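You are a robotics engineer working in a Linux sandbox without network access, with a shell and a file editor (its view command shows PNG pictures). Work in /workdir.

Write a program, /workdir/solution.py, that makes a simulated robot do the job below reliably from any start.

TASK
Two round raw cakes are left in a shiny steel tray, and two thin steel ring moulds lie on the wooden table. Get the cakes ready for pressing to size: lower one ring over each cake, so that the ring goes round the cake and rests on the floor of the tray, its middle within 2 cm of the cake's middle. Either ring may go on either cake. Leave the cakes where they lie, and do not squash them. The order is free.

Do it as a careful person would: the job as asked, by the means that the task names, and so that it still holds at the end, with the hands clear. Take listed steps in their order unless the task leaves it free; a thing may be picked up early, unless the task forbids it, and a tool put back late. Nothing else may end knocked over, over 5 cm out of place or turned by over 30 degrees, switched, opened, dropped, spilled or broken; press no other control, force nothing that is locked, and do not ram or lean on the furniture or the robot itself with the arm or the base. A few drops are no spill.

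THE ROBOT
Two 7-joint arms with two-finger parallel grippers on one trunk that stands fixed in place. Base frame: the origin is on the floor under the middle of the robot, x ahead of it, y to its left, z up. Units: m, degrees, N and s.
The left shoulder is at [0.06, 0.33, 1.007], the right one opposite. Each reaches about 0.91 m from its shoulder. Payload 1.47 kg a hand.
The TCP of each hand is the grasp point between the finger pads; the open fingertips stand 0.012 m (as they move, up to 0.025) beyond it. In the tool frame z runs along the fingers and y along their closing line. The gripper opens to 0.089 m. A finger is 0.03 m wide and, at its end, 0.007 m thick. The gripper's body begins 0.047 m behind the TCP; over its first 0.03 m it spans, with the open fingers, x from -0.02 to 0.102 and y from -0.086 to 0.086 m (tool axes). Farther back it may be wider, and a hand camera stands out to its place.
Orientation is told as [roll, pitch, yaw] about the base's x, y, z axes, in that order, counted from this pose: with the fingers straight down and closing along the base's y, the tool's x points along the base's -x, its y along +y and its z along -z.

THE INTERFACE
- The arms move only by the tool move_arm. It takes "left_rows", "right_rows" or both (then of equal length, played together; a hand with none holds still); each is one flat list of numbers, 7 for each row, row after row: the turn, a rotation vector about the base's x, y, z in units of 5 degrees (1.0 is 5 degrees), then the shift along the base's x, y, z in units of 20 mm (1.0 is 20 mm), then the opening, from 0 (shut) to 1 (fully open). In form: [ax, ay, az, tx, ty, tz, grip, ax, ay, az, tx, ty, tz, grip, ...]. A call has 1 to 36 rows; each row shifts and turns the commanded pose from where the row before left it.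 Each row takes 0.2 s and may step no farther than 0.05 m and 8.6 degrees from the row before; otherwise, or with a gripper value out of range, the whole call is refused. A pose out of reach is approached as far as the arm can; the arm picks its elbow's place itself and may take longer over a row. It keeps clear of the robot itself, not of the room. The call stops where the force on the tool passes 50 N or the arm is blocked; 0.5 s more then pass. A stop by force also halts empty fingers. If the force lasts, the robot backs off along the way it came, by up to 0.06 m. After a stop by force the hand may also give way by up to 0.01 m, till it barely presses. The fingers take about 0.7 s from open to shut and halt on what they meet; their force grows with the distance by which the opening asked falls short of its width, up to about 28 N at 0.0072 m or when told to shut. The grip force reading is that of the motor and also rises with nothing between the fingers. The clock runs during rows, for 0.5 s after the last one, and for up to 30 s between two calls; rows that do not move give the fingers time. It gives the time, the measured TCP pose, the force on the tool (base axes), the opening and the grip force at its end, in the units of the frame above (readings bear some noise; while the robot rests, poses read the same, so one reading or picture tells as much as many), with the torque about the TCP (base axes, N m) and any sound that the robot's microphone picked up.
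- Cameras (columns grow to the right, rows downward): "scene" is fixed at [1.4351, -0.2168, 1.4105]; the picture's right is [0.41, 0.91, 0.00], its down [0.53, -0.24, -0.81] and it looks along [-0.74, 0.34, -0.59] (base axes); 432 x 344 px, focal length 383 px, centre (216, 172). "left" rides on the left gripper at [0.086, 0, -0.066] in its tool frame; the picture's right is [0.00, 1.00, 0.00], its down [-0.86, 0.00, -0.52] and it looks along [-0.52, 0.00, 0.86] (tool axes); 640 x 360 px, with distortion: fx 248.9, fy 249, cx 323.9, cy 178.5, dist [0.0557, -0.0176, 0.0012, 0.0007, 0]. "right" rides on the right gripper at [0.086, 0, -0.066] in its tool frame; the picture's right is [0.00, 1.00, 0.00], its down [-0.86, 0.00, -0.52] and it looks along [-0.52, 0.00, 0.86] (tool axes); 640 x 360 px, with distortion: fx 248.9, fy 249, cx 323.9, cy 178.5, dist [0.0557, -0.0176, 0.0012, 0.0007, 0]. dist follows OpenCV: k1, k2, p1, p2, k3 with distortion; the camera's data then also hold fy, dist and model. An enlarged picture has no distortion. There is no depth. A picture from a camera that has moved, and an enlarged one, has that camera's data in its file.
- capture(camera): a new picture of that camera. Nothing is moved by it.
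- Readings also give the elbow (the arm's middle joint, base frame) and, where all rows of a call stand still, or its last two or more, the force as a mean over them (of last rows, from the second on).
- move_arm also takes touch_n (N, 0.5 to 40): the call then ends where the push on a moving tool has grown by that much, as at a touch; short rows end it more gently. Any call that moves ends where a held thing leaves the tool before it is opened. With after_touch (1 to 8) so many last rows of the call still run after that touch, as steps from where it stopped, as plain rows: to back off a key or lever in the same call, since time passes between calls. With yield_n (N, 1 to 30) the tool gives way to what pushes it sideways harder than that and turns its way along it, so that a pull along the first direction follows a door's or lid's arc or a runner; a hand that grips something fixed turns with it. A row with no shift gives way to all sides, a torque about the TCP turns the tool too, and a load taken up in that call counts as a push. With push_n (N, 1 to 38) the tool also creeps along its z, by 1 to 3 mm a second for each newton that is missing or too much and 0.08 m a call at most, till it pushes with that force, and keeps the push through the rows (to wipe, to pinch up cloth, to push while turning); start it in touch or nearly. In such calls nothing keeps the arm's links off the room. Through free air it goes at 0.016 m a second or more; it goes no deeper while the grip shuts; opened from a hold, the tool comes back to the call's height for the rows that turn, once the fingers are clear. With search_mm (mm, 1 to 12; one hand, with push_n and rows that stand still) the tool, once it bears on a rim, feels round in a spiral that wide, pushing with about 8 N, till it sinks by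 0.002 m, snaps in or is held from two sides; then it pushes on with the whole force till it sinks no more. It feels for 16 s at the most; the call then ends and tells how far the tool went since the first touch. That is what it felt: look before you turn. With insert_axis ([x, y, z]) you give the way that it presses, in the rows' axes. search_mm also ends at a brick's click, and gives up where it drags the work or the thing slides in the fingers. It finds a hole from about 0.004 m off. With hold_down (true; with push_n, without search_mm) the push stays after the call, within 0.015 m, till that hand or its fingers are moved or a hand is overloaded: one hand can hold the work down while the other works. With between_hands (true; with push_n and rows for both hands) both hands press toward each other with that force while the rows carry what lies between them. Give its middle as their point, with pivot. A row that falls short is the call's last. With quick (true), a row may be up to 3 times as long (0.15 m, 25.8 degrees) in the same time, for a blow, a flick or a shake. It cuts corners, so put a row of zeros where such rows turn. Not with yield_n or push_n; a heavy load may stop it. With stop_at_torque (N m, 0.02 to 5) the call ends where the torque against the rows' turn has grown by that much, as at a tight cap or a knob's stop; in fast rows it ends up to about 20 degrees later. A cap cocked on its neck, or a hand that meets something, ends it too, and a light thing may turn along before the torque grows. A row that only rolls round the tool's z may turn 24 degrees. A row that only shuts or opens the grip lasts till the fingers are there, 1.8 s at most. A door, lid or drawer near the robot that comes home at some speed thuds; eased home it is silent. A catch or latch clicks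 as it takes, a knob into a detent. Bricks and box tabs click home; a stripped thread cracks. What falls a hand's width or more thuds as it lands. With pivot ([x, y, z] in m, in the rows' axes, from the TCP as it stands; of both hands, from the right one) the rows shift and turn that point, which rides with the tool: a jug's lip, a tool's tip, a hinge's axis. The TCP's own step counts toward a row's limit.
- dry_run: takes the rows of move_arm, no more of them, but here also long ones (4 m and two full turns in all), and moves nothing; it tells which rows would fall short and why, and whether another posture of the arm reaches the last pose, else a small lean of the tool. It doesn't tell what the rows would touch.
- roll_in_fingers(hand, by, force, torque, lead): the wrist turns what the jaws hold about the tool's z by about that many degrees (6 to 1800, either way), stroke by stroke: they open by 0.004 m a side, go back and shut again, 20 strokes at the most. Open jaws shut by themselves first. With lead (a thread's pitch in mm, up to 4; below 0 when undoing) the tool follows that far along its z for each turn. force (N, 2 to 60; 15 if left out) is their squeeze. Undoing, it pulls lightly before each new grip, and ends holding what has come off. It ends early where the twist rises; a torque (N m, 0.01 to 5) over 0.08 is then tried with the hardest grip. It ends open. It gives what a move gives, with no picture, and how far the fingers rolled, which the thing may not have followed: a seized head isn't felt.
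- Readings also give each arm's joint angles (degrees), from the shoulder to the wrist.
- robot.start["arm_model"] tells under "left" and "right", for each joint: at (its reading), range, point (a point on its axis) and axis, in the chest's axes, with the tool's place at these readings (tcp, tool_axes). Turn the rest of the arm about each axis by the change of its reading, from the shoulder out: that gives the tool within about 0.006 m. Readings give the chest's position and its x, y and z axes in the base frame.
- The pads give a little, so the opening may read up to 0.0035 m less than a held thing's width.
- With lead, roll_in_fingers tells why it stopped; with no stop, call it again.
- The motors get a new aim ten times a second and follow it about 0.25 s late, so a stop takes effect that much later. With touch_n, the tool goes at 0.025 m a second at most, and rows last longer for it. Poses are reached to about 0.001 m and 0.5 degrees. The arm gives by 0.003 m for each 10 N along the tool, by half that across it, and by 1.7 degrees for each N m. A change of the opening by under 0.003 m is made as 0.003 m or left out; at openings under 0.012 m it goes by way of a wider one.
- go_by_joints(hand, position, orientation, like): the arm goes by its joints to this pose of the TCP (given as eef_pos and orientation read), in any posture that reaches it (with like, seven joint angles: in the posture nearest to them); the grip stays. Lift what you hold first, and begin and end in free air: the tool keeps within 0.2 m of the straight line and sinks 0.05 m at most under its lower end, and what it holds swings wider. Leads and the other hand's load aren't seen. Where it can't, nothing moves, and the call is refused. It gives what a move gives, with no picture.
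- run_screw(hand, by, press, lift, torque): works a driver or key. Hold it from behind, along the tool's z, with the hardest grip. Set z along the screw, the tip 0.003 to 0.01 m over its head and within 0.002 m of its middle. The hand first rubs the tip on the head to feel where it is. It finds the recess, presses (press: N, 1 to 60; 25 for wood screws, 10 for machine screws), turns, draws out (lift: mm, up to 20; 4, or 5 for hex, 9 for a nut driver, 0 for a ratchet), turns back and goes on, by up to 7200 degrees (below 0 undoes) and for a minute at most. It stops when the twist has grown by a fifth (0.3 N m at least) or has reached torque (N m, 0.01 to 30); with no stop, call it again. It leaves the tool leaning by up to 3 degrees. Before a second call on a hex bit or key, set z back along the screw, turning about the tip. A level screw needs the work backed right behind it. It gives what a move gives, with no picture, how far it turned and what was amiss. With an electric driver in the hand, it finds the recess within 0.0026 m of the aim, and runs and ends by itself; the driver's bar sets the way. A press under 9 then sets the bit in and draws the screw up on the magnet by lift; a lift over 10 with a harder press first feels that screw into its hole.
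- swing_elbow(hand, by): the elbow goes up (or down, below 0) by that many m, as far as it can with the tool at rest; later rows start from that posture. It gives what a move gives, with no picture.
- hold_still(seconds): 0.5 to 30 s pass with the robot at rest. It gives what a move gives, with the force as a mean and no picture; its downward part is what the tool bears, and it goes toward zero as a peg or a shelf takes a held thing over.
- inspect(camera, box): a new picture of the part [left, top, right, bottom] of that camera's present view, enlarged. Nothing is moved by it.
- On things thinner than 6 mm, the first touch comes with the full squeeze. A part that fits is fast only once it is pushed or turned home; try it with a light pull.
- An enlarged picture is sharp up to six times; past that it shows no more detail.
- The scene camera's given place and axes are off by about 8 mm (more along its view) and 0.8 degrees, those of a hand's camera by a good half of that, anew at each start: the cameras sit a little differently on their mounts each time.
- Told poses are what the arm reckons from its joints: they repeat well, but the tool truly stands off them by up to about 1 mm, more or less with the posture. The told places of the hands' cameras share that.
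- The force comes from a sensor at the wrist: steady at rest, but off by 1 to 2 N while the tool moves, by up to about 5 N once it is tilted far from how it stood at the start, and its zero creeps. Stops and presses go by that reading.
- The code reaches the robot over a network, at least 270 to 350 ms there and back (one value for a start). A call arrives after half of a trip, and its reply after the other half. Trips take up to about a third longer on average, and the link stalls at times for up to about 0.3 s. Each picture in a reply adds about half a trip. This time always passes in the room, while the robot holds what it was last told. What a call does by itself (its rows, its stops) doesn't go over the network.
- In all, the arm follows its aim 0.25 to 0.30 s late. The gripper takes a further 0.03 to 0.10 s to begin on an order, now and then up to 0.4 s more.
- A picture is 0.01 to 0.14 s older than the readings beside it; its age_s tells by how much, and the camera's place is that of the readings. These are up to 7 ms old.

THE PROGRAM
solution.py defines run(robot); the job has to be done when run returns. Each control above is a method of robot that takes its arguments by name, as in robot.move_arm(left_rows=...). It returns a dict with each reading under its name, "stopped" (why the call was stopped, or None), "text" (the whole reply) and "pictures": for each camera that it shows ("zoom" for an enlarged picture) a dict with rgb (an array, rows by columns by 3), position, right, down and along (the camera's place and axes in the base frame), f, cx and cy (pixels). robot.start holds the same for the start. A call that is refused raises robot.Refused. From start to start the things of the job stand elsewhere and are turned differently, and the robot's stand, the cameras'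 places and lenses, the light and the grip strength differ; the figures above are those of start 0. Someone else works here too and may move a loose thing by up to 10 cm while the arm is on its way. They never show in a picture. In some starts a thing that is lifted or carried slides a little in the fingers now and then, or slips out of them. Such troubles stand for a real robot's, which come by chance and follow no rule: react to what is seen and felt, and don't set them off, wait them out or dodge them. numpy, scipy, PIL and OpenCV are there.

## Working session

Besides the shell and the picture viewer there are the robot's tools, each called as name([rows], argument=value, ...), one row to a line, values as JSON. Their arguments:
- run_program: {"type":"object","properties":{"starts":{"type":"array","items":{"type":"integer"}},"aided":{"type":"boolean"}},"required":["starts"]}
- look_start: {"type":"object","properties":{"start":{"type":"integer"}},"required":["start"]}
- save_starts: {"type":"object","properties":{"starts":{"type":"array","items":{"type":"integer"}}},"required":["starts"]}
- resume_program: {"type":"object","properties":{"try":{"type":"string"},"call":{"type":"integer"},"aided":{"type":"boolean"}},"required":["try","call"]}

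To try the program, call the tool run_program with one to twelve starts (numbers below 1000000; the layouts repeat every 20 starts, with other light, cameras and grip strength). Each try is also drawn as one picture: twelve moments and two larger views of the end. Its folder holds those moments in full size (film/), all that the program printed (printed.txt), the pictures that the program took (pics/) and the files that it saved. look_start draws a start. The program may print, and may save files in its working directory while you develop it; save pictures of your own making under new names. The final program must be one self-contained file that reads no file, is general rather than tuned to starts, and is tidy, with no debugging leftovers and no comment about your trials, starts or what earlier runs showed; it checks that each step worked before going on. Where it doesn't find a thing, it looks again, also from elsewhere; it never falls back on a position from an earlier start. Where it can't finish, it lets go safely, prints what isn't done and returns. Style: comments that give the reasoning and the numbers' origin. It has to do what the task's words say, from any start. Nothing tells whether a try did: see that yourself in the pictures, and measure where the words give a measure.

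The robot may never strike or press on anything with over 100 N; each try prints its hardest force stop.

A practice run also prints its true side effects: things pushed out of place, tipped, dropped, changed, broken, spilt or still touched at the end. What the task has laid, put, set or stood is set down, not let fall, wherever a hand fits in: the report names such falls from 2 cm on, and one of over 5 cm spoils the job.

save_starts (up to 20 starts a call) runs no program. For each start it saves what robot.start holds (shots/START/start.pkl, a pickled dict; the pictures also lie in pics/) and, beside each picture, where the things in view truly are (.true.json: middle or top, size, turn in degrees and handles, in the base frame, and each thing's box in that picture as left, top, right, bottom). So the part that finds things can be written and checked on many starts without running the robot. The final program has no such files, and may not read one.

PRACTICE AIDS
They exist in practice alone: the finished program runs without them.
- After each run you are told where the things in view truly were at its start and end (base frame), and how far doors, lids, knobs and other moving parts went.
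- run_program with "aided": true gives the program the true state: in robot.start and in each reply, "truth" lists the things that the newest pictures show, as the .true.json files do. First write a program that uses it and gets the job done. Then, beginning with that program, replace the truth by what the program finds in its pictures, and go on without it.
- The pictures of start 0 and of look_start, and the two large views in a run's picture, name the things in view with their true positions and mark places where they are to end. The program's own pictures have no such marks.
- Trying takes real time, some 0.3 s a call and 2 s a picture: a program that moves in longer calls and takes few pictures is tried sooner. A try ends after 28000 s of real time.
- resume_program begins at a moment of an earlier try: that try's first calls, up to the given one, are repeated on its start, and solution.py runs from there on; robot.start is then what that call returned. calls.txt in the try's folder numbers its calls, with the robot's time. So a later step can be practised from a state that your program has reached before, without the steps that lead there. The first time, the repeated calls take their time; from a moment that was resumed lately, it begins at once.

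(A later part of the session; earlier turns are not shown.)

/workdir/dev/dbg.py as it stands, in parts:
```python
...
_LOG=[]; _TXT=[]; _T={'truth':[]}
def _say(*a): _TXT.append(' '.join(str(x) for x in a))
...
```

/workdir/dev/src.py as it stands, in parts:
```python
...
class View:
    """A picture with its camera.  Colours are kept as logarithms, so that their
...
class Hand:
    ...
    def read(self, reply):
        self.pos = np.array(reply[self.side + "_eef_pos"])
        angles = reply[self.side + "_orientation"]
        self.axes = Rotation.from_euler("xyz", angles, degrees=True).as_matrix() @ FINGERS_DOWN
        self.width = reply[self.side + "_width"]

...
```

```bash
cd /workdir && wc -l dev/src.py dev/dbg.py && cat dev/src.py
```

```text
  761 dev/src.py
   47 dev/dbg.py
  808 total
"""Lower a steel ring mould over each of two raw cakes that lie in a tray.

The cakes lie beyond the reach of a hand that points straight down, so the hand
works leaning outward, with its camera on the upper side.  That camera then
looks straight down and sees the held ring and the cake under it in one
picture.  A ring is taken by its outside, as there is no room for a finger
between ring and cake.  Lengths are in m, angles in degrees, forces in N.
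"""
import itertools

import cv2
import numpy as np
from scipy.ndimage import maximum_filter
from scipy.spatial import ConvexHull
from scipy.spatial.transform import Rotation

# Sizes of the things, as measured on them.  Their places are never assumed.
RING_R, RING_WALL, RING_H = 0.0335, 0.0015, 0.014
CAKE_R, CAKE_H = 0.0265, 0.028
CAKE_WAIST = 0.013                  # height of a cake's widest section, which makes its outline
TRAY_RIM, TRAY_FLOOR = 0.046, 0.003  # heights over the table
TABLE_HEIGHTS = np.arange(0.70, 0.83, 0.015)  # a step changes a ring's apparent size by under its wall

UP = np.array([0.0, 0.0, 1.0])


def direction(heading):
    """Level unit vector(s) for heading(s) counted from the base's x."""
    a = np.radians(heading)
    return np.stack([np.cos(a), np.sin(a), np.zeros_like(a)], axis=-1)


def at_height(point, z):
    return np.array([point[0], point[1], z])


def apart(a, b):
    """Level distance between two points."""
    return float(np.hypot(a[0] - b[0], a[1] - b[1]))


# ---------------------------------------------------------------- seeing

class View:
    """A picture with its camera.  Colours are kept as logarithms, so that their
    differences are ratios, which shadow, exposure and colour cast hardly change."""

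    def __init__(self, picture, shift):
        self.eye = np.array(picture["position"]) + shift
        self.axes = np.array([picture[k] for k in ("right", "down", "along")])
        self.focal = picture["f"], picture.get("fy", picture["f"])
        self.centre = picture["cx"], picture["cy"]
        self.dist = picture.get("dist", np.zeros(5))
        # A slight blur and an offset of 12 grey levels keep the grain of dark parts down.
        self.log = np.log(cv2.GaussianBlur(picture["rgb"].astype(np.float32), (0, 0), 0.7) + 12)

    def sample(self, points):
        """Log colours at an (n, m, 3) array of base-frame points; 0 outside the picture."""
        local = ((points - self.eye) @ self.axes.T).astype(np.float32)
        depth = np.maximum(local[..., 2], 1e-3)
        x, y = local[..., 0] / depth, local[..., 1] / depth
        k1, k2, p1, p2, k3 = (float(k) for k in self.dist)
        r2 = np.minimum(x * x + y * y, 3.0)  # the polynomial folds back beyond the corners
        radial = 1 + r2 * (k1 + r2 * (k2 + r2 * k3))
        u = self.focal[0] * (x * radial + 2 * p1 * x * y + p2 * (r2 + 2 * x * x)) + self.centre[0]
        v = self.focal[1] * (y * radial + 2 * p2 * x * y + p1 * (r2 + 2 * y * y)) + self.centre[1]
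        return cv2.remap(self.log, u.astype(np.float32), v.astype(np.float32), cv2.INTER_LINEAR,
                         borderMode=cv2.BORDER_CONSTANT)

    def pixel_size(self, point):
        return float((point - self.eye) @ self.axes[2]) / self.focal[0]

    def plan(self, z):
        """The picture redrawn on the level plane at z, where round things have
        their true size: the grid's points, their log colours and the cell size."""
        height = self.eye[2] - z
        middle = self.eye + self.axes[2] * height / -self.axes[2, 2]
        cell = float(np.clip(height / self.focal[0], 0.0007, 0.0015))
        steps = np.arange(-1.1 * height, 1.1 * height, cell)  # 48 degrees to each side
        x, y = np.meshgrid(middle[0] + steps, middle[1] + steps)
        points = np.dstack([x, y, np.full_like(x, z)])
        return points, self.sample(points), cell


def is_wood(log):
    """Wood has about 1.5 times as much red as green, and green as blue; steel, floor and dough
    have under 1.2 times as much red."""
    return (log[..., 0] - log[..., 1] > 0.22) & (log[..., 1] - log[..., 2] > 0.18)


def yellowness(log):
    """About 0.3 on dough, 0.05 on steel and under 0.1 on wood."""
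    return log[..., 1] - log[..., 2] - np.abs(log[..., 0] - log[..., 1])


def arc_means(image, cell, circles):
    """For every grid point, weighted sums of the image's means along twelve arcs of the
    circles round it; circles holds (radius, weight) pairs."""
    half = int(max(r for r, _ in circles) / cell) + 2
    dy, dx = np.mgrid[-half:half + 1, -half:half + 1]
    sector = (np.arctan2(dy, dx) / (2 * np.pi) * 12 % 12).astype(int)
    means = []
    for k in range(12):
        kernel = np.zeros(dx.shape, np.float32)
        for radius, weight in circles:
            arc = np.maximum(1 - np.abs(np.hypot(dx, dy) - radius / cell), 0) * (sector == k)
            kernel += weight * arc / arc.sum()
        means.append(cv2.filter2D(image, -1, kernel))
    return np.array(means)


def peaks(score, points, cell, least):
    """Local maxima of at least that score, as (score, point), the best first."""
    top = (score >= least) & (score == maximum_filter(score, int(0.04 / cell)))
    return sorted(zip(score[top], points[top]), key=lambda found: -found[0])


def spot_rings(view, support, on_wood=False):
    """Rings that lie at that height, as (score, middle of the top rim).  The rim is a thin line
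    that stands out most in blue.  Dividing by the local contrast keeps seeds and crumbs from
    passing for it, and only the weaker two thirds of the arcs count, so that it must go all round."""
    points, log, cell = view.plan(support + RING_H)
    blue = log[..., 2] - cv2.GaussianBlur(log[..., 2], (0, 0), 0.004 / cell)
    blue /= np.sqrt(cv2.GaussianBlur(blue * blue, (0, 0), 0.008 / cell)) + 0.03
    mid, side = RING_R - RING_WALL / 2, max(2.5 * cell, 0.002)
    ridge = arc_means(blue, cell, [(mid, 1.0), (mid - side, -0.5), (mid + side, -0.5)])
    score = np.sort(ridge, axis=0)[1:9].mean(axis=0)
    if on_wood:
        width = int(RING_R / cell)
        score *= cv2.blur(is_wood(log).astype(np.float32), (width, width)) > 0.5
    return peaks(score, points, cell, 0.8)  # a ring scores about 2, clutter up to 0.6


def spot_cakes(view, floor):
    """Cakes as (score, middle): smooth discs that are yellower than what lies all round them,
    or brighter where the picture is too bright for colour.  Dough that lies on wood is no cake."""
    points, log, cell = view.plan(floor + CAKE_WAIST)
    circles = [(0.6 * CAKE_R, 0.5), (0.85 * CAKE_R, 0.5), (1.2 * CAKE_R, -0.5), (1.4 * CAKE_R, -0.5)]
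    green = log[..., 1]
    brighter = 0.2 * np.tanh(2 * arc_means(green, cell, circles)) * (green > np.log(230))
    step = np.maximum(arc_means(yellowness(log), cell, circles), brighter)
    score = np.sort(step, axis=0)[1:7].mean(axis=0)
    disc, around = (int(CAKE_R / cell),) * 2, (int(2.6 * CAKE_R / cell),) * 2
    score *= cv2.blur(np.abs(green - cv2.medianBlur(green, 5)), disc) < 0.025
    score *= cv2.blur((is_wood(log) | (green == 0)).astype(np.float32), around) < 0.15
    return peaks(score, points, cell, 0.04)


def climb(score, spans, steps):
    """The offsets within the spans that score best, and that score.  The six best
    points of a coarse grid are each followed uphill in ever finer steps."""
    steps = np.array(steps, float)
    grid = np.array(list(itertools.product(*(np.arange(-s, s + d / 2, d) for s, d in zip(spans, steps)))))
    coarse = np.concatenate([score(part) for part in np.array_split(grid, len(grid) // 1000 + 1)])
    best = grid[np.argsort(coarse)[-6:]]
    around = np.array(list(itertools.product((-1, 0, 1), repeat=len(steps)))) * steps
    for scale in (0.5, 0.5, 0.5, 0.25, 0.25, 0.25, 0.12, 0.12):
        tries = best[:, None] + around * scale
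        scores = score(tries.reshape(-1, len(steps))).reshape(len(best), -1)
        best = tries[np.arange(len(best)), scores.argmax(axis=1)]
    return best[scores.max(axis=1).argmax()], float(scores.max())


SPOKES = direction(np.arange(72) * 5.0)


def along_arcs(values):
    """Means over 24 short arcs of values that were taken along the spokes."""
    return values.reshape(len(values), 24, 3, *values.shape[2:]).mean(axis=2)


def edge_strength(one_side, other_side):
    """Size of a colour step on each arc, in plain grey levels, since logarithms would draw a
    blurred edge to its dark side.  The root lets many faint arcs outweigh a few strong ones."""
    step = along_arcs(np.exp(one_side) - np.exp(other_side)) / 100
    return np.sqrt(np.linalg.norm(step, axis=-1) + 0.02)


def fit_ring(view, guess, slack, hinge=None):
    """Fit a ring near a guess of its top rim's middle; its known size gives its distance.
    slack says how far off the guess may be: to the picture's right, down it and along the sight.
    A held ring may also have tipped about the hinge, the fingers' closing line.
    Returns that middle and the tip in degrees, or None if no ring is there."""
    sight = (guess - view.eye) / np.linalg.norm(guess - view.eye)
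    across = np.cross(sight, view.axes[0])
    frame = np.array([view.axes[0], across / np.linalg.norm(across), sight])
    pixel = view.pixel_size(guess)

    def score(offsets):
        middle = (guess + offsets[:, :3] @ frame)[:, None]
        spokes, axis, doubt = SPOKES[None], UP, 0
        if hinge is not None:
            tip = Rotation.from_rotvec(offsets[:, 3:] * hinge, degrees=True).as_matrix()
            spokes, axis = SPOKES @ tip.transpose(0, 2, 1), tip[:, None, :, 2]
            doubt = 0.001 * np.abs(offsets[:, 3])  # where the edges are faint, level is likeliest

        def circle(centre, radius):
            return view.sample(centre + radius * spokes)

        def edge(centre, radius):
            return edge_strength(circle(centre, radius + 0.7 * pixel), circle(centre, radius - 0.7 * pixel))

        rim = edge(middle, RING_R).mean(axis=1) + edge(middle, RING_R - RING_WALL).mean(axis=1)
        # The rim is mostly brighter than both its sides, which tells its two edges apart.
        mid, side = RING_R - RING_WALL / 2, RING_WALL / 2 + 1.5 * pixel
        on, inside, outside = (along_arcs(circle(middle, mid + d)[..., 2]) for d in (0, -side, side))
        line = np.sqrt(np.maximum(on - np.maximum(inside, outside), 0) + 0.02).mean(axis=1)
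        # The lower edge shows only where the camera looks at the wall's inside.
        foot = middle - RING_H * axis
        shown = along_arcs(((foot + RING_R * spokes - view.eye) * spokes).sum(axis=-1)) > 0.015
        lower = (edge(foot, RING_R - RING_WALL) * shown).sum(axis=1) / np.maximum(shown.sum(axis=1), 1)
        return (rim + line + 0.5 * lower) / 3.5 - doubt

    if hinge is None:
        best, clear = climb(score, slack, (0.0007, 0.0007, 0.003))
    else:
        best, clear = climb(score, (*slack, 15), (0.0007, 0.0007, 0.002, 3))
    # A ring's edges score 0.4 to 0.9; wood grain, shadows and seeds 0.2 to 0.3.
    return (guess + best[:3] @ frame, float(best[3:].sum())) if clear > 0.35 else None


def fit_cake(view, guess):
    """Fit a circle to a cake's outline near the guess.  Returns its middle, or None if the
    outline is not a cake's: a mirror image in the tray's wall is smaller, a glint is not yellow."""
    def sides(offsets, gap):
        middle, radius = (guess + offsets * [1, 1, 0])[:, None], CAKE_R + offsets[:, 2, None, None]
        inside, outside = (view.sample(middle + (radius + d) * SPOKES) for d in (-gap, gap))
        return inside, outside, along_arcs(yellowness(inside) - yellowness(outside))

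    def score(offsets):
        # A hand-made cake is out of round by about 1 mm, so the step is taken across that much.
        inside, outside, yellower = sides(offsets, 0.001)
        return (np.sqrt(np.maximum(yellower, 0) + 0.01) + 0.3 * edge_strength(inside, outside)).mean(axis=1)

    best, _ = climb(score, (0.006, 0.006, 0.003), (0.001, 0.001, 0.001))
    yellow_share = (sides(best[None], 0.002)[2] > 0.06).mean()
    return guess + best * [1, 1, 0] if yellow_share > 0.65 and best[2] > -0.0022 else None


def largest_patch(mask):
    count, labels, stats, _ = cv2.connectedComponentsWithStats(mask.astype(np.uint8))
    return labels == 1 + stats[1:, cv2.CC_STAT_AREA].argmax() if count > 1 else mask


def inside_by(outline, points):
    """How far points lie inside a convex outline."""
    return -(points[..., :2] @ outline.equations[:, :2].T + outline.equations[:, 2]).max(axis=-1)


def obstacles(view, table, outline):
    """Points on the edges of whatever stands on the table, seen as breaks in the wood."""
    points, log, cell = view.plan(table)
    # Deep shadow has no colour and a glint on the wood is pale: both count as bare table.
    bare = (log[..., 0] - log[..., 1] > 0.17) | (log.max(axis=2) < np.log(60))
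    gap = np.ones((int(0.008 / cell),) * 2, np.uint8)  # closes the rings, which are dealt with apart
    bare = largest_patch(cv2.morphologyEx(bare.astype(np.uint8), cv2.MORPH_CLOSE, gap)).astype(np.uint8)
    edge = points[cv2.dilate(bare, np.ones((3, 3), np.uint8)) > bare]
    right, down, along = ((edge - view.eye) @ view.axes.T).T
    behind_fingers = (down > 0.1 * along) & (np.abs(right) > 0.3 * along)
    edge = edge[(inside_by(outline, edge) > 0.02) & ~behind_fingers]
    # An edge as high as the tray's rim truly lies nearer to the camera than it seems.
    return np.vstack([edge, edge + (view.eye - edge) * TRAY_RIM / (view.eye[2] - table)])


# ---------------------------------------------------------------- moving

FULL_OPENING = 0.089
# 8 mm short of the ring gives the full squeeze, yet fingers that lose it halt clear of a cake.
RING_OPENING = 2 * RING_R - 0.008
LEAN = 31.0                  # the hand camera's own slant: at this lean it looks straight down
LEANS = (LEAN, 36.0, 41.0)   # each step adds 15 mm of reach; past these the hand's back nears the tray's rim
TRAVEL = 0.10                # the TCP's height over the table that clears the tray by 3 cm
FINGERS_DOWN = np.diag([-1.0, 1.0, -1.0])      # the tool's axes at orientation [0, 0, 0]
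CAMERA_IN_TOOL = np.array([0.086, 0.0, -0.066])
ELBOW_OUT = [60, 20, -45, 115, 45, 45, -40]    # a posture far from every joint's limit, for either arm


class Setback(Exception):
    """A step did not work; the message says how."""


def leaning(heading, lean):
    """Tool axes with the fingers leaning toward the heading and the camera on the upper side."""
    ahead, a = direction(heading), np.radians(lean)
    x, z = np.cos(a) * ahead + np.sin(a) * UP, np.sin(a) * ahead - np.cos(a) * UP
    return np.column_stack([x, np.cross(z, x), z])


def turned(axes, about, degrees):
    return Rotation.from_rotvec(about * degrees, degrees=True).as_matrix() @ axes


def turn_between(start, end):
    return Rotation.from_matrix(end @ start.T).as_rotvec(degrees=True)


def fingertip_drop(opening, lean):
    """How far the lowest corner of a 30 mm wide fingertip lies under the TCP.  The fingers swing
< truncated lines 303-488 >
...                       and all(apart(point, known) > 1.5 * CAKE_R for known in self.cakes + refuted)):
                    cake = self.cake_in(self.look_closely_at(point), point, 0.03, self.cakes)
                    (refuted if cake is None else self.cakes).append(point if cake is None else cake)
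            if len(self.cakes) == 2 and len(self.rings) >= self.ringed.count(False):
                return

    def look_closely_at(self, point):
        self.hand.rise_to(self.table + TRAVEL)
        return self.hand.look_from_over(point, self.table + 0.22)

    def cake_in(self, view, near, within, others):
        """The cake in a close view that lies nearest to where it is expected, or None."""
        spots = [point for _, point in spot_cakes(view, self.floor)] + [at_height(near, self.floor + CAKE_WAIST)]
        for point in sorted(spots, key=lambda spot: apart(spot, near)):
            if apart(point, near) < within and all(apart(point, other) > 1.5 * CAKE_R for other in others):
                cake = fit_cake(view, point)
                if cake is not None:
                    return cake
        return None

    def track_cake(self, view, index):
        cake = self.cake_in(view, self.cakes[index], MOVED_AT_MOST, self.cakes[:index] + self.cakes[index + 1:])
        if cake is None:
            self.cakes, self.ringed = [], [False, False]
            raise Setback("a cake is not to be seen where it lay")
        self.cakes[index] = cake
        return cake

    def check_cake(self, index):
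        """See whether a ring lies round that cake and flat on the tray's floor."""
        view = self.look_closely_at(self.cakes[index])
        cake = self.track_cake(view, index)
        seat = at_height(cake, self.floor + RING_H)
        fit = fit_ring(view, seat, (0.009, 0.009, 0.012))
        # A ring that is caught on the cake's shoulder has its middle 7 mm or more too high.
        self.ringed[index] = fit is not None and abs(fit[0][2] - seat[2]) < 0.005
        return apart(fit[0], cake) if self.ringed[index] else None

    def measure_ring(self, near, within):
        """Take a picture and fit the loose ring that lies within that distance of a point."""
        view = self.hand.look()
        spots = [ring for ring in self.loose_rings(view) if apart(ring, near) < within]
        fit = fit_ring(view, min(spots, key=lambda ring: apart(ring, near)) if spots else near, (0.002, 0.002, 0.009))
        if fit is None:
            raise Setback("the ring is no longer where it lay")
        return fit[0]

    def measure_held(self, view, in_tool):
        """The held ring's place and tip, given its last place in tool axes; it may have slid down."""
        hand = self.hand
        fit = fit_ring(view, hand.pos + hand.axes @ in_tool - 0.003 * UP, (0.0021, 0.007, 0.010), hand.axes[:, 1])
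        if fit is None:
            raise Setback("the ring is not to be seen in the fingers")
        return fit

    def calibrate(self, ring, axes):
        """The camera sits up to 1 cm off its told place.  Swing the hand about the ring: that
        error swings with it while the ring stays put, which tells the two apart."""
        hand = self.hand
        offset = axes.T @ (UP * (TRAVEL - RING_H))
        ahead = np.cross(UP, axes[:, 1])
        seen, poses = [], []
        for about, degrees in ((UP, 30), (ahead, 20), (UP, -30), (ahead, -20), (UP, 0)):
            swung = turned(axes, about, degrees)
            if hand.reaches(ring + swung @ offset, swung):
                hand.go(ring + swung @ offset, swung)
                seen.append(self.measure_ring(ring, 0.025))
                poses.append(hand.axes)
        # ring = seen + pose @ error, for each pose; a weak pull toward no error keeps it well posed.
        matrix = np.vstack([np.hstack([np.eye(3), -pose]) for pose in poses] + [0.1 * np.eye(6)[3:]])
        target = np.concatenate(seen + [np.zeros(3)])
        solution = np.linalg.lstsq(matrix, target, rcond=None)[0]
        if np.abs(matrix @ solution - target).max() > 0.003:  # thrice the arm's own error
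            raise Setback("the ring moved while the camera was being calibrated")
        hand.mount += solution[3:]
        hand.calibrated = True
        self.table = solution[2] - RING_H
        return solution[:3]

    # ---- planning

    def clear_axes(self, hand, target, lean, walls):
        """The tool axes, in reach at a ring or cake, that leave the open fingers most room.
        None if there are none, or if a finger would come down on another ring or a cake."""
        others = [p for p in self.rings + self.cakes if apart(p, target) > CAKE_R]
        natural, best = hand.heading_to(target), (-np.inf, None)
        for swing in range(-60, 61, 4):
            axes, ahead = leaning(natural + swing, lean), direction(natural + swing)

            def room(points, back, wide):
                """Distance to the ground under the fingers, negative within it."""
                offset = np.reshape(points, (-1, 3)) - target
                along, aside = offset @ ahead, np.abs(offset @ axes[:, 1])
                out = np.array([np.maximum(-back - along, along - 0.022), np.maximum(RING_R - aside, aside - wide)])
                distance = np.where((out < 0).all(axis=0), out.max(axis=0), np.hypot(*np.maximum(out, 0)))
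                return distance.min(initial=1.0)

            # The leaning fingers spread back and outward with height: first their
            # extent at a ring's height, then at the tray rim's.
            to_things, to_walls = room(others, 0.016, 0.054) - RING_R, room(walls, 0.04, 0.075)
            tips = target + np.outer((-0.048, 0.048), axes[:, 1])
            if (to_things > 0 and inside_by(self.outline, tips).max() > 0.012  # one tip must find the table
                    and all(hand.reaches(at_height(target + 0.012 * ahead, self.table + z), axes)
                            for z in (0.02, TRAVEL))):
                # More than 3 cm of room gains nothing, and a swing of 10 degrees has to win 1 mm.
                merit = min(2 * to_things, to_walls, 0.03) - 0.0001 * abs(swing)
                best = max(best, (merit, axes), key=lambda choice: choice[0])
        return best[1]

    def plan_transfer(self, cake):
        """The hand, lean and ring for that cake: the working hand and the least lean if they will do."""
        for hand in sorted(self.hands, key=lambda h: h is not self.hand):
            for lean in LEANS:
                if self.clear_axes(hand, cake, lean, self.walls) is not None:
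                    for ring in sorted(self.rings, key=lambda r: apart(r, cake)):
                        if self.clear_axes(hand, ring, lean, self.walls) is not None:
                            return hand, lean, ring
        self.rings = []
        raise Setback("no hand can take a ring to the cake")

    # ---- doing

    def grip_ring(self, ring, lean):
        """Take the ring that lies at or near that place; returns its place in tool axes."""
        hand = self.hand
        # From a little behind the ring, the fingers hide none of its surroundings.
        view = hand.look_from_over(ring - 0.04 * direction(hand.heading_to(ring)), self.table + 0.30)
        self.rings = sorted(self.loose_rings(view), key=lambda r: apart(r, ring))
        if not self.rings:
            raise Setback("no loose ring is in view")
        ring = self.rings[0]
        axes = self.clear_axes(hand, ring, lean, obstacles(view, self.table, self.outline))
        if axes is None:
            raise Setback("the fingers have no room at the ring")
        hand.go(at_height(ring, self.table + TRAVEL), axes)
        ring = self.measure_ring(ring, 0.02)
        if not hand.calibrated:
            ring = self.calibrate(ring, axes)

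        # The ring may be moved at any time: look again just above it, and once more around it.
        open_drop = fingertip_drop(FULL_OPENING, lean)
        if hand.feel_toward(at_height(ring, ring[2] + open_drop + 0.015), 0.005):
            raise Setback("something is in the fingers' way")
        ring = self.measure_ring(ring, 0.008)
        touched = hand.feel_toward(at_height(ring, ring[2] - RING_H + open_drop - 0.008), 0.002)
        ring = self.measure_ring(ring, 0.008)
        support = hand.pos[2] - open_drop
        error = support + RING_H - ring[2]
        if not touched or abs(error) > 0.007:  # half a ring's height
            raise Setback("the fingertips did not come down beside the ring")
        # The touch is a better measure of height than the camera, so it corrects that.
        hand.mount += hand.axes.T @ (error * UP)
        if support < self.table + 0.002 or self.taken_from is None:
            self.table = support
        ring = ring + error * UP

        # The tips end 1 mm over the table, for the deepest hold on the low wall.
        hand.go(at_height(ring, support + fingertip_drop(2 * RING_R, lean) + 0.001), axes)
        hand.set_opening(RING_OPENING)
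        if not hand.holds_ring():
            raise Setback("the fingers did not shut on the ring")
        self.taken_from = hand.aim
        return hand.axes.T @ (ring - hand.pos) * [1, 0, 1]  # shutting centres it between the fingers

    def lift_ring(self, in_tool, insist):
        """Lift the ring over the height of the tray's rim, with 12 mm to spare for a slide.
        A ring that has slid hangs by its last few mm, so it is better taken afresh."""
        hand = self.hand
        clear = self.table + TRAY_RIM + 0.012 + RING_H
        hand.rise_to(clear - (hand.axes @ in_tool)[2])
        ring, tip = self.measure_held(hand.look(), in_tool)
        slid = np.linalg.norm(ring - hand.pos - hand.axes @ in_tool)
        if (slid > 0.0035 or abs(tip) > 8) and not insist:
            raise Setback(f"the ring slid {slid * 1000:.0f} mm in the fingers")
        return hand.axes.T @ (ring - hand.pos), clear

    def set_ring(self, index, in_tool, height, lean):
        """Carry the ring to a cake, with its top at that height, and lower it round the cake."""
        hand = self.hand
        for _ in range(3):  # follows a cake that has been moved
            expected = self.cakes[index]
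            axes = self.clear_axes(hand, expected, lean, self.walls)
            if axes is None:
                raise Setback("the cake lies out of the hand's reach")
            # From 12 mm beyond the cake, the camera sees all of it through the ring.
            beyond = at_height(expected, height) + 0.012 * np.cross(UP, axes[:, 1])
            hand.go(beyond - axes @ in_tool, axes, step=0.03)
            view = hand.look()
            cake = self.track_cake(view, index)
            if apart(cake, expected) < 0.012:
                break
        ring, tip = self.measure_held(view, in_tool)

        # Ring and cake are measured in one picture, so the camera's errors cancel.  The ring has
        # 5 mm of play to each side; it goes down only once it is within 2 mm of the middle.
        above = self.floor + CAKE_H + 0.006 + RING_H
        for _ in range(6):
            in_tool = hand.axes.T @ (ring - hand.pos)
            if abs(tip) > 5:
                axes = turned(axes, axes[:, 1], -tip)
            hand.rise_to(above - (axes @ in_tool)[2])
            hand.go(at_height(cake, above) - axes @ in_tool, axes, step=0.02)
            view = hand.look()
            cake = self.track_cake(view, index)
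            ring, tip = self.measure_held(view, in_tool)
            if apart(ring, cake) > 0.002 or abs(tip) > 8:
                continue
            # At 6 mm a second, the arm's lag adds too little to the touch to dent a cake.
            in_tool = hand.axes.T @ (ring - hand.pos)
            hand.feel_toward(at_height(cake, self.floor + RING_H - 0.005) - hand.axes @ in_tool, 0.0012)
            ring, tip = self.measure_held(hand.look(), in_tool + hand.axes.T @ (0.003 * UP))
            if ring[2] - RING_H < self.floor + 0.004:
                hand.set_opening(FULL_OPENING)
                self.rings = [r for r in self.rings if apart(r, self.taken_from[0]) > RING_R]
                return
        raise Setback("the ring would not go down round the cake")

    def let_go(self):
        """Put a ring that is still held back where it lay, open the fingers and rise clear."""
        hand = self.hand
        if hand.holds_ring():
            pos, axes = self.taken_from
            try:
                if apart(hand.pos, pos) > 0.01:
                    hand.rise_to(self.table + TRAVEL)
                    hand.go(at_height(pos, self.table + TRAVEL), axes, step=0.03)
                hand.feel_toward(pos - 0.005 * UP, 0.003)
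            except Setback as setback:
                print(f"While putting the ring back, {setback}.")
        if hand.opening < FULL_OPENING:
            hand.set_opening(FULL_OPENING)
        if self.table is not None:
            hand.rise_to(self.table + TRAVEL)

    def advance(self, insist):
        """Bring one more ring to its cake; returns whether the job is then done."""
        if len(self.cakes) < 2 or not self.rings and not all(self.ringed):
            self.survey()
            if len(self.cakes) < 2:
                raise Setback(f"{len(self.cakes)} of the 2 cakes are found")
            if not self.rings:  # a ring that has slipped may have landed in its place
                for index in range(2):
                    self.check_cake(index)
                if not all(self.ringed):
                    raise Setback("no loose ring is found")
        if not all(self.ringed):
            index = self.ringed.index(False)
            hand, lean, ring = self.plan_transfer(self.cakes[index])
            if hand is not self.hand:
                self.take_over(hand)
            self.set_ring(index, *self.lift_ring(self.grip_ring(ring, lean), insist), lean)
            if self.check_cake(index) is None:
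                raise Setback("the ring is not seen lying round its cake")
        if all(self.ringed):
            gaps = [self.check_cake(index) for index in range(2)]
            if all(self.ringed):
                print("Both rings lie round their cakes, %.0f and %.0f mm off the middle." % tuple(1000 * g for g in gaps))
        return all(self.ringed)


def run(robot):
    job = Job(robot)
    slides = 0
    try:
        job.take_over(job.hand)
        for _ in range(10):  # two rounds do the job; the rest are for setbacks
            try:
                if job.advance(insist=slides >= 3):
                    break
            except (Setback, robot.Refused) as setback:
                print(f"Setback: {setback}.")
                slides += "slid" in str(setback)
                job.let_go()
        job.hand.rise_to(job.hand.shoulder[2])
    except (Setback, robot.Refused) as setback:
        print(f"Stopping: {setback}.")
    if not all(job.ringed):
        print(f"Not done: {job.ringed.count(False)} of the 2 cakes have no ring round them.")
```

```bash
cd /workdir && cat dev/dbg.py; cat dev/tags.py; cat dev/sheet.py; ls runs
```

```text
# ---- DEV WRAPPER
import pickle, sys as _sys
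_LOG=[]; _TXT=[]; _T={'truth':[]}
def _say(*a): _TXT.append(' '.join(str(x) for x in a))
def _tn(name,p):
    c=[t for t in _T['truth'] if t['name']==name]
    if not c or p is None: return None
    t=min(c,key=lambda t:np.linalg.norm(np.array(t['centre'])-p))
    T=np.array(t['centre'])+(0.007*UP if name=='ring mould' else 0)
    return np.round((p-T)*1000,1), t.get('tilt')
class _Proxy:
    def __init__(s,r): s._r=r; s.start=r.start; s.Refused=r.Refused
    def __getattr__(s,k):
        f=getattr(s._r,k)
        def g(**kw):
            who='<'.join(_sys._getframe(i).f_code.co_name for i in (2,3))
            try: l=f(**kw)
            except s._r.Refused as e: _say('REFUSED',k,e); raise
            h=kw.get('hand') or kw.get('camera') or ('left' if 'left_rows' in kw else 'right')
            if k=='capture':
                _T['truth']=l.get('truth',[])
                _LOG.append(dict(tag=who,t=l['t'],pic=dict(l['pictures'][h]),truth=_T['truth'],pos=np.array(l[h+'_eef_pos']),ori=l[h+'_orientation'],w=l[h+'_width']))
                _say('  pic',len(_LOG)-1,who)
            else:
                _say('t',l['t'],who,l[h+'_eef_pos'],l[h+'_orientation'],'F',l[h+'_wrist_force'],'w',l[h+'_width'],'q',np.round(l[h+'_joint angles']).astype(int),(l['stopped'] or '')[:75])
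            return l
        return g
def _wrap(cls,name,post):
    f=getattr(cls,name)
    def g(self,*a,**k):
        r=f(self,*a,**k); _say('   ',name,post(self,r,a)); return r
    setattr(cls,name,g)
_wrap(Job,'measure_ring',lambda s,r,a:(np.round(r,4),_tn('ring mould',r)))
_wrap(Job,'measure_held',lambda s,r,a:(np.round((r[0]-s.hand.pos)*1000,1),round(r[1],1),_tn('ring mould',r[0])))
_wrap(Job,'track_cake',lambda s,r,a:(np.round(r,4),_tn('raw cake',r)))
_wrap(Job,'calibrate',lambda s,r,a:(np.round(s.hand.mount*1000,1),round(s.table,4),_tn('ring mould',r)))
_wrap(Job,'grip_ring',lambda s,r,a:(np.round(s.hand.mount*1000,1),round(s.table,4)))
_wrap(Job,'survey',lambda s,r,a:(s.table,np.round(s.rings,3).tolist(),np.round(s.cakes,3).tolist()))
_run=run; _print=print
def print(*a): _say('PRINT',*a); _print(*a)
def run(robot):
    try: _run(_Proxy(robot))
    finally:
        open('log.txt','w').write('\n'.join(_TXT)+'\n')
        pickle.dump(_LOG,open('log.pkl','wb'))
import pickle,sys,numpy as np,cv2
out,tag,cols,sc=sys.argv[1],sys.argv[2],int(sys.argv[3]),float(sys.argv[4]); crop=eval(sys.argv[5]); nmax=int(sys.argv[6])
ims=[]
for d in sys.argv[7:]:
    L=[e for e in pickle.load(open(d+'/log.pkl','rb')) if e['tag']==tag][:nmax]
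    for e in L:
        im=e['pic']['rgb'][:,:,::-1]
        if crop: im=im[crop[1]:crop[3],crop[0]:crop[2]]
        im=cv2.resize(im,None,fx=sc,fy=sc,interpolation=cv2.INTER_AREA if sc<1 else cv2.INTER_CUBIC)
        cv2.putText(im,d.split('start')[1],(3,14),0,0.5,(255,0,255),1); ims.append(im)
while len(ims)%cols: ims.append(ims[0]*0)
cv2.imwrite(out,np.vstack([np.hstack(ims[i:i+cols]) for i in range(0,len(ims),cols)]))
import sys,glob,cv2,numpy as np,os
out=sys.argv[1]; cols=int(sys.argv[2]); sc=float(sys.argv[3]); fs=sys.argv[4:]
ims=[]
for f in fs:
    im=cv2.imread(f); im=cv2.resize(im,(int(640*sc),int(360*sc)),interpolation=cv2.INTER_AREA)
    cv2.putText(im,f.split('/')[-3][-12:]+' '+os.path.basename(f)[:-4],(3,14),0,0.45,(255,0,255),1); ims.append(im)
while len(ims)%cols: ims.append(ims[0]*0)
cv2.imwrite(out,np.vstack([np.hstack(ims[i:i+cols]) for i in range(0,len(ims),cols)]))
002_start0
003_start1
003_start11
003_start14
003_start15
003_start18
003_start2
003_start3
003_start5
003_start7
003_start8
004_start2
004_start7
004_start8
```

```bash
cd /workdir && sed -n 298,492p dev/src.py
```

```text
    """How far the lowest corner of a 30 mm wide fingertip lies under the TCP.  The fingers swing
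    on 55 mm links, which carries the tips from 12 mm beyond the TCP (open) to 25 mm (shut)."""
    aside = 0.0355 - (FULL_OPENING - opening) / 2
    beyond = np.sqrt(0.055 ** 2 - aside ** 2) - 0.030
    return beyond * np.cos(np.radians(lean)) + 0.015 * np.sin(np.radians(lean))


class Hand:
    """One arm with its gripper and camera."""

    def __init__(self, robot, side):
        self.robot, self.side = robot, side
        self.shoulder = np.add(robot.start["chest position"], robot.start["arm_model"][side]["point"][0])
        self.outward = 1 if side == "left" else -1
        self.mount = np.zeros(3)  # what the camera's told place is off by, in tool axes
        self.calibrated = False
        self.opening = FULL_OPENING
        self.read(robot.start)
        self.aim = self.pos, self.axes

    def read(self, reply):
        self.pos = np.array(reply[self.side + "_eef_pos"])
        angles = reply[self.side + "_orientation"]
        self.axes = Rotation.from_euler("xyz", angles, degrees=True).as_matrix() @ FINGERS_DOWN
        self.width = reply[self.side + "_width"]

    def look(self):
        reply = self.robot.capture(camera=self.side)
        self.read(reply)
        return View(reply["pictures"][self.side], self.axes @ self.mount)

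    def holds_ring(self):
        return self.opening < FULL_OPENING and abs(self.width - 2 * RING_R) < 0.004

    def heading_to(self, point):
        return np.degrees(np.arctan2(point[1] - self.shoulder[1], point[0] - self.shoulder[0]))

    def reaches(self, pos, axes):
        """From the arm's model: the wrist lies 0.247 behind the TCP and 0.076 off
        the tool's axis, and the stretched arm spans 0.649, of which 9 mm are spared."""
        gap = self.shoulder - (pos - 0.247 * axes[:, 2])
        along = gap @ axes[:, 2]
        return np.hypot(along, np.sqrt(gap @ gap - along ** 2) - 0.076) < 0.640

    def send(self, pos, axes, step, touch=None):
        """One straight move in rows of that length; returns why it stopped, or None.  Rows count
        from the last aim, so that is tracked; the measured pose strays from it by 1 mm."""
        had_ring = self.holds_ring()
        shift, turn = pos - self.aim[0], turn_between(self.aim[1], axes)
        count = int(max(1, np.ceil(np.linalg.norm(shift) / step), np.ceil(np.linalg.norm(turn) / 8)))
        row = [float(v) for v in (*turn / count / 5, *shift / count / 0.02, self.opening / FULL_OPENING)]
        stopped = None
        while count and not stopped:
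            rows = min(count, 36)
            count -= rows
            reply = self.robot.move_arm(**{self.side + "_rows": row * rows}, **({"touch_n": touch} if touch else {}))
            self.read(reply)
            stopped = reply["stopped"]
        miss, twist = self.pos - pos, turn_between(axes, self.axes)
        trust = 1.0 if stopped or np.linalg.norm(miss) > 0.003 or np.linalg.norm(twist) > 1.5 else 0.25
        self.aim = pos + trust * miss, turned(axes, twist, trust)
        if had_ring and self.opening < FULL_OPENING and not self.holds_ring():
            raise Setback("the ring slipped out of the fingers")
        return stopped

    def go(self, pos, axes=None, step=0.04):
        """Move through free air, and make sure of having arrived."""
        axes = self.aim[1] if axes is None else axes
        for _ in range(3):
            stopped = self.send(pos, axes, step)
            if stopped:
                raise Setback(f"the {self.side} arm {stopped}")
            if np.linalg.norm(self.pos - pos) < 0.003 and np.linalg.norm(turn_between(axes, self.axes)) < 1.5:
                return
        raise Setback(f"the {self.side} arm falls short of {np.round(pos, 3)}")

    def feel_toward(self, pos, step):
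        """Move until something is touched; tells whether it was.  3 N is just over the sensor's error."""
        return self.send(pos, self.aim[1], step, touch=3.0) is not None

    def set_opening(self, opening):
        self.opening = opening
        self.send(*self.aim, step=1.0)

    def rise_to(self, z):
        if self.pos[2] < z - 0.005:
            self.go(at_height(self.aim[0], z), step=0.02)

    def pose_over(self, point, z):
        """The pose that puts the camera at height z over a point, or as near to that as is in reach."""
        heading = self.heading_to(point)
        axes = leaning(heading, LEAN)
        pos = at_height(point, z) - axes @ CAMERA_IN_TOOL
        while not self.reaches(pos, axes) and apart(pos, self.shoulder) > 0.3:
            pos = pos - 0.01 * direction(heading)
        return pos, axes

    def look_from_over(self, point, z):
        self.go(*self.pose_over(point, z))
        return self.look()

    def unfold(self, point, z):
        """Take up the working posture, so that the arm's start posture has no say in what follows."""
        pos, axes = self.pose_over(point, z)
        self.rise_to(pos[2])
        angles = Rotation.from_matrix(axes @ FINGERS_DOWN).as_euler("xyz", degrees=True)
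        try:
            self.read(self.robot.go_by_joints(hand=self.side, position=pos.tolist(),
                                              orientation=angles.tolist(), like=ELBOW_OUT))
            self.aim = self.pos, self.axes
        except self.robot.Refused:
            self.go(pos, axes)

    def park(self):
        """Wait above shoulder height on the hand's own side, out of the other arm's way and sight."""
        self.rise_to(self.shoulder[2] - 0.05)
        self.go(self.shoulder + [0.33, 0.09 * self.outward, 0.11])


# ---------------------------------------------------------------- the job

# Camera places that cover what the arms can reach, the middle first.  From 1.2 m a
# picture spans about 1.1 by 0.6 m of a table, and a ring is still 38 pixels wide.
SURVEY = [(0.50, -0.08, 1.20), (0.68, 0.02, 1.20), (0.72, -0.12, 1.08), (0.62, 0.12, 1.08),
          (0.40, 0.04, 1.10), (0.55, -0.30, 1.15)]
MOVED_AT_MOST = 0.12  # another person may move a thing by 0.10


class Job:
    def __init__(self, robot):
        self.hands = [Hand(robot, "right"), Hand(robot, "left")]
        self.hand = self.hands[0]
        self.table = None        # height of the table's top
        self.outline = None      # its convex outline
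        self.walls = None        # edges of what stands on it
        self.rings = []          # loose rings, by the middles of their top rims
        self.cakes = []
        self.ringed = [False, False]
        self.taken_from = None   # the pose in which the held ring was gripped

    @property
    def floor(self):
        return self.table + TRAY_FLOOR

    def take_over(self, hand):
        """Let that hand work, with the other one out of the way."""
        next(other for other in self.hands if other is not hand).park()
        self.hand = hand
        hand.unfold(SURVEY[0], SURVEY[0][2])

    # ---- finding things

    def loose_rings(self, view):
        """Rings on the table or on the tray's floor that are not round a cake.  Until the camera
        is calibrated the table's height is only good to 2 cm, so more heights are tried."""
        offsets = (0.0, TRAY_FLOOR) if self.hand.calibrated else np.arange(-0.02, 0.021, 0.005)
        spots = [spot for offset in offsets for spot in spot_rings(view, self.table + offset)]
        rings = []
        for _, point in sorted(spots, key=lambda spot: -spot[0]):
            if (all(apart(point, ring) > RING_R for ring in rings) and inside_by(self.outline, point) > -0.01
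                    and all(apart(point, cake) > CAKE_R for cake in self.cakes)):
                rings.append(point)
        return rings

    def survey(self):
        """Look over the table from one place after another, until all that is still needed is found."""
        self.rings, views, wood, refuted = [], [], [], []
        for count, place in enumerate(SURVEY, 1):
            views.append(self.hand.look_from_over(place, place[2]))
            if self.table is None:
                # The height at which a ring on wood has its true size is the table's.
                spots = [(score, z) for z in TABLE_HEIGHTS for score, _ in spot_rings(views[-1], z, on_wood=True)]
                self.table = max(spots)[1] if spots else None
            if self.table is None or count < 2:  # one view may be spoilt by glare or the fingers
                continue
            fresh = views[len(wood):]
            for view in fresh:
                points, log, _ = view.plan(self.table)
                wood.append(points[largest_patch(is_wood(log))][:, :2])
            self.outline = ConvexHull(np.vstack(wood))
            self.walls = np.vstack([obstacles(view, self.table, self.outline) for view in views])
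            for view in fresh:
                self.rings += [r for r in self.loose_rings(view) if all(apart(r, k) > RING_R for k in self.rings)]
            spots = [spot for view in fresh for spot in spot_cakes(view, self.floor)]
            for _, point in sorted(spots, key=lambda spot: -spot[0])[:6]:
                if (len(self.cakes) < 2 and inside_by(self.outline, point) > CAKE_R
                        and all(apart(point, known) > 1.5 * CAKE_R for known in self.cakes + refuted)):
                    cake = self.cake_in(self.look_closely_at(point), point, 0.03, self.cakes)
                    (refuted if cake is None else self.cakes).append(point if cake is None else cake)
            if len(self.cakes) == 2 and len(self.rings) >= self.ringed.count(False):
                return

    def look_closely_at(self, point):
        self.hand.rise_to(self.table + TRAVEL)
        return self.hand.look_from_over(point, self.table + 0.22)
```

```bash
cd /workdir && python - <<'E'
s=open('dev/src.py').read()
s=s.replace("""        reply = self.robot.capture(camera=self.side)
        self.read(reply)
        return View(reply["pictures"][self.side], self.axes @ self.mount)""","""        return View(self.robot.capture(camera=self.side)["pictures"][self.side], self.axes @ self.mount)""")
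open('dev/src.py','w').write(s)
d=open('dev/dbg.py').read()
d=d.replace("""                _LOG.append(dict(tag=who,t=l['t'],pic=dict(l['pictures'][h]),truth=_T['truth'],pos=np.array(l[h+'_eef_pos']),ori=l[h+'_orientation'],w=l[h+'_width']))""",
"""                m=_T.get('last',s.start)
                _LOG.append(dict(tag=who,t=m['t'],pic=dict(l['pictures'][h]),truth=_T['truth'],pos=np.array(m[h+'_eef_pos']),ori=m[h+'_orientation'],w=m[h+'_width']))""")
d=d.replace("""            else:
                _say('t'""","""            else:
                _T['last']=l
                _say('t'""")
open('dev/dbg.py','w').write(d)
E
cat dev/src.py dev/dbg.py > solution.py; python -c "import ast;ast.parse(open('solution.py').read())"
```

```text
(no output)
```

run_program(starts=[2,8,7], aided=true)

```text
start 2: the program ran to its end; ended at 138 s after 70 calls; force stops 0; side effects: none; picture: runs/005_start2/film.png
truly, at the start (base frame, m): ring mould middle [0.525, -0.102, 0.767], turned 162.0 degrees; tray bottom top [0.841, 0.147, 0.763], turned -44.0 degrees; ring mould middle [0.64, -0.157, 0.767], turned -60.0 degrees; raw cake middle [0.671, 0.088, 0.777]; raw cake middle [0.771, -0.011, 0.775]; dough lump middle [0.772, -0.265, 0.771]; steel tray middle [0.841, 0.147, 0.783], turned -44.0 degrees
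truly, at the end (base frame, m): ring mould middle [0.67, 0.087, 0.77], turned 172.0 degrees; tray bottom top [0.841, 0.147, 0.763], turned -44.0 degrees; ring mould middle [0.772, -0.008, 0.77], turned -95.0 degrees; raw cake middle [0.671, 0.088, 0.777]; raw cake middle [0.771, -0.011, 0.775]; steel tray middle [0.841, 0.147, 0.783], turned -44.0 degrees; dough lump middle [0.772, -0.265, 0.771]
Both rings lie round their cakes, 4 and 3 mm off the middle.

start 8: the program ran to its end; ended at 194 s after 113 calls; force stops 0; side effects: none; picture: runs/005_start8/film.png
truly, at the start (base frame, m): ring mould middle [0.535, -0.035, 0.767], turned 134.0 degrees; tray bottom top [0.841, 0.217, 0.763], turned -44.0 degrees; ring mould middle [0.638, -0.128, 0.767], turned -18.0 degrees; raw cake middle [0.671, 0.159, 0.777]; raw cake middle [0.771, 0.059, 0.775]
truly, at the end (base frame, m): ring mould middle [0.672, 0.159, 0.77], turned 128.0 degrees; tray bottom top [0.841, 0.217, 0.763], turned -44.0 degrees; ring mould middle [0.772, 0.062, 0.77], turned -8.0 degrees; raw cake middle [0.671, 0.159, 0.777]; raw cake middle [0.771, 0.059, 0.775]; steel tray middle [0.841, 0.217, 0.783], turned -44.0 degrees; dough lump middle [0.772, -0.195, 0.771]
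Setback: the ring is not to be seen in the fingers.
While putting the ring back, the ring slipped out of the fingers.
Setback: the ring slipped out of the fingers.
Setback: the ring slid 18 mm in the fingers.
While putting the ring back, the ring slipped out of the fingers.
Both rings lie round their cakes, 1 and 2 mm off the middle.

start 7: the program ran to its end; ended at 139 s after 70 calls; force stops 0; side effects: none; picture: runs/005_start7/film.png
truly, at the start (base frame, m): ring mould middle [0.348, 0.016, 0.767], turned 109.0 degrees; tray bottom top [0.77, 0.147, 0.763], turned -44.0 degrees; ring mould middle [0.52, -0.116, 0.767], turned 60.0 degrees; raw cake middle [0.601, 0.088, 0.777]; raw cake middle [0.7, -0.011, 0.775]; dough lump middle [0.702, -0.265, 0.771]; dough strip middle [0.813, -0.416, 0.769]; steel tray middle [0.77, 0.147, 0.783], turned -44.0 degrees
truly, at the end (base frame, m): ring mould middle [0.6, 0.089, 0.77], turned 57.0 degrees; tray bottom top [0.77, 0.147, 0.763], turned -44.0 degrees; ring mould middle [0.701, -0.01, 0.77], turned 46.0 degrees; raw cake middle [0.601, 0.088, 0.777]; raw cake middle [0.7, -0.011, 0.775]; steel tray middle [0.77, 0.147, 0.783], turned -44.0 degrees; dough lump middle [0.702, -0.265, 0.771]
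Both rings lie round their cakes, 3 and 3 mm off the middle.
```

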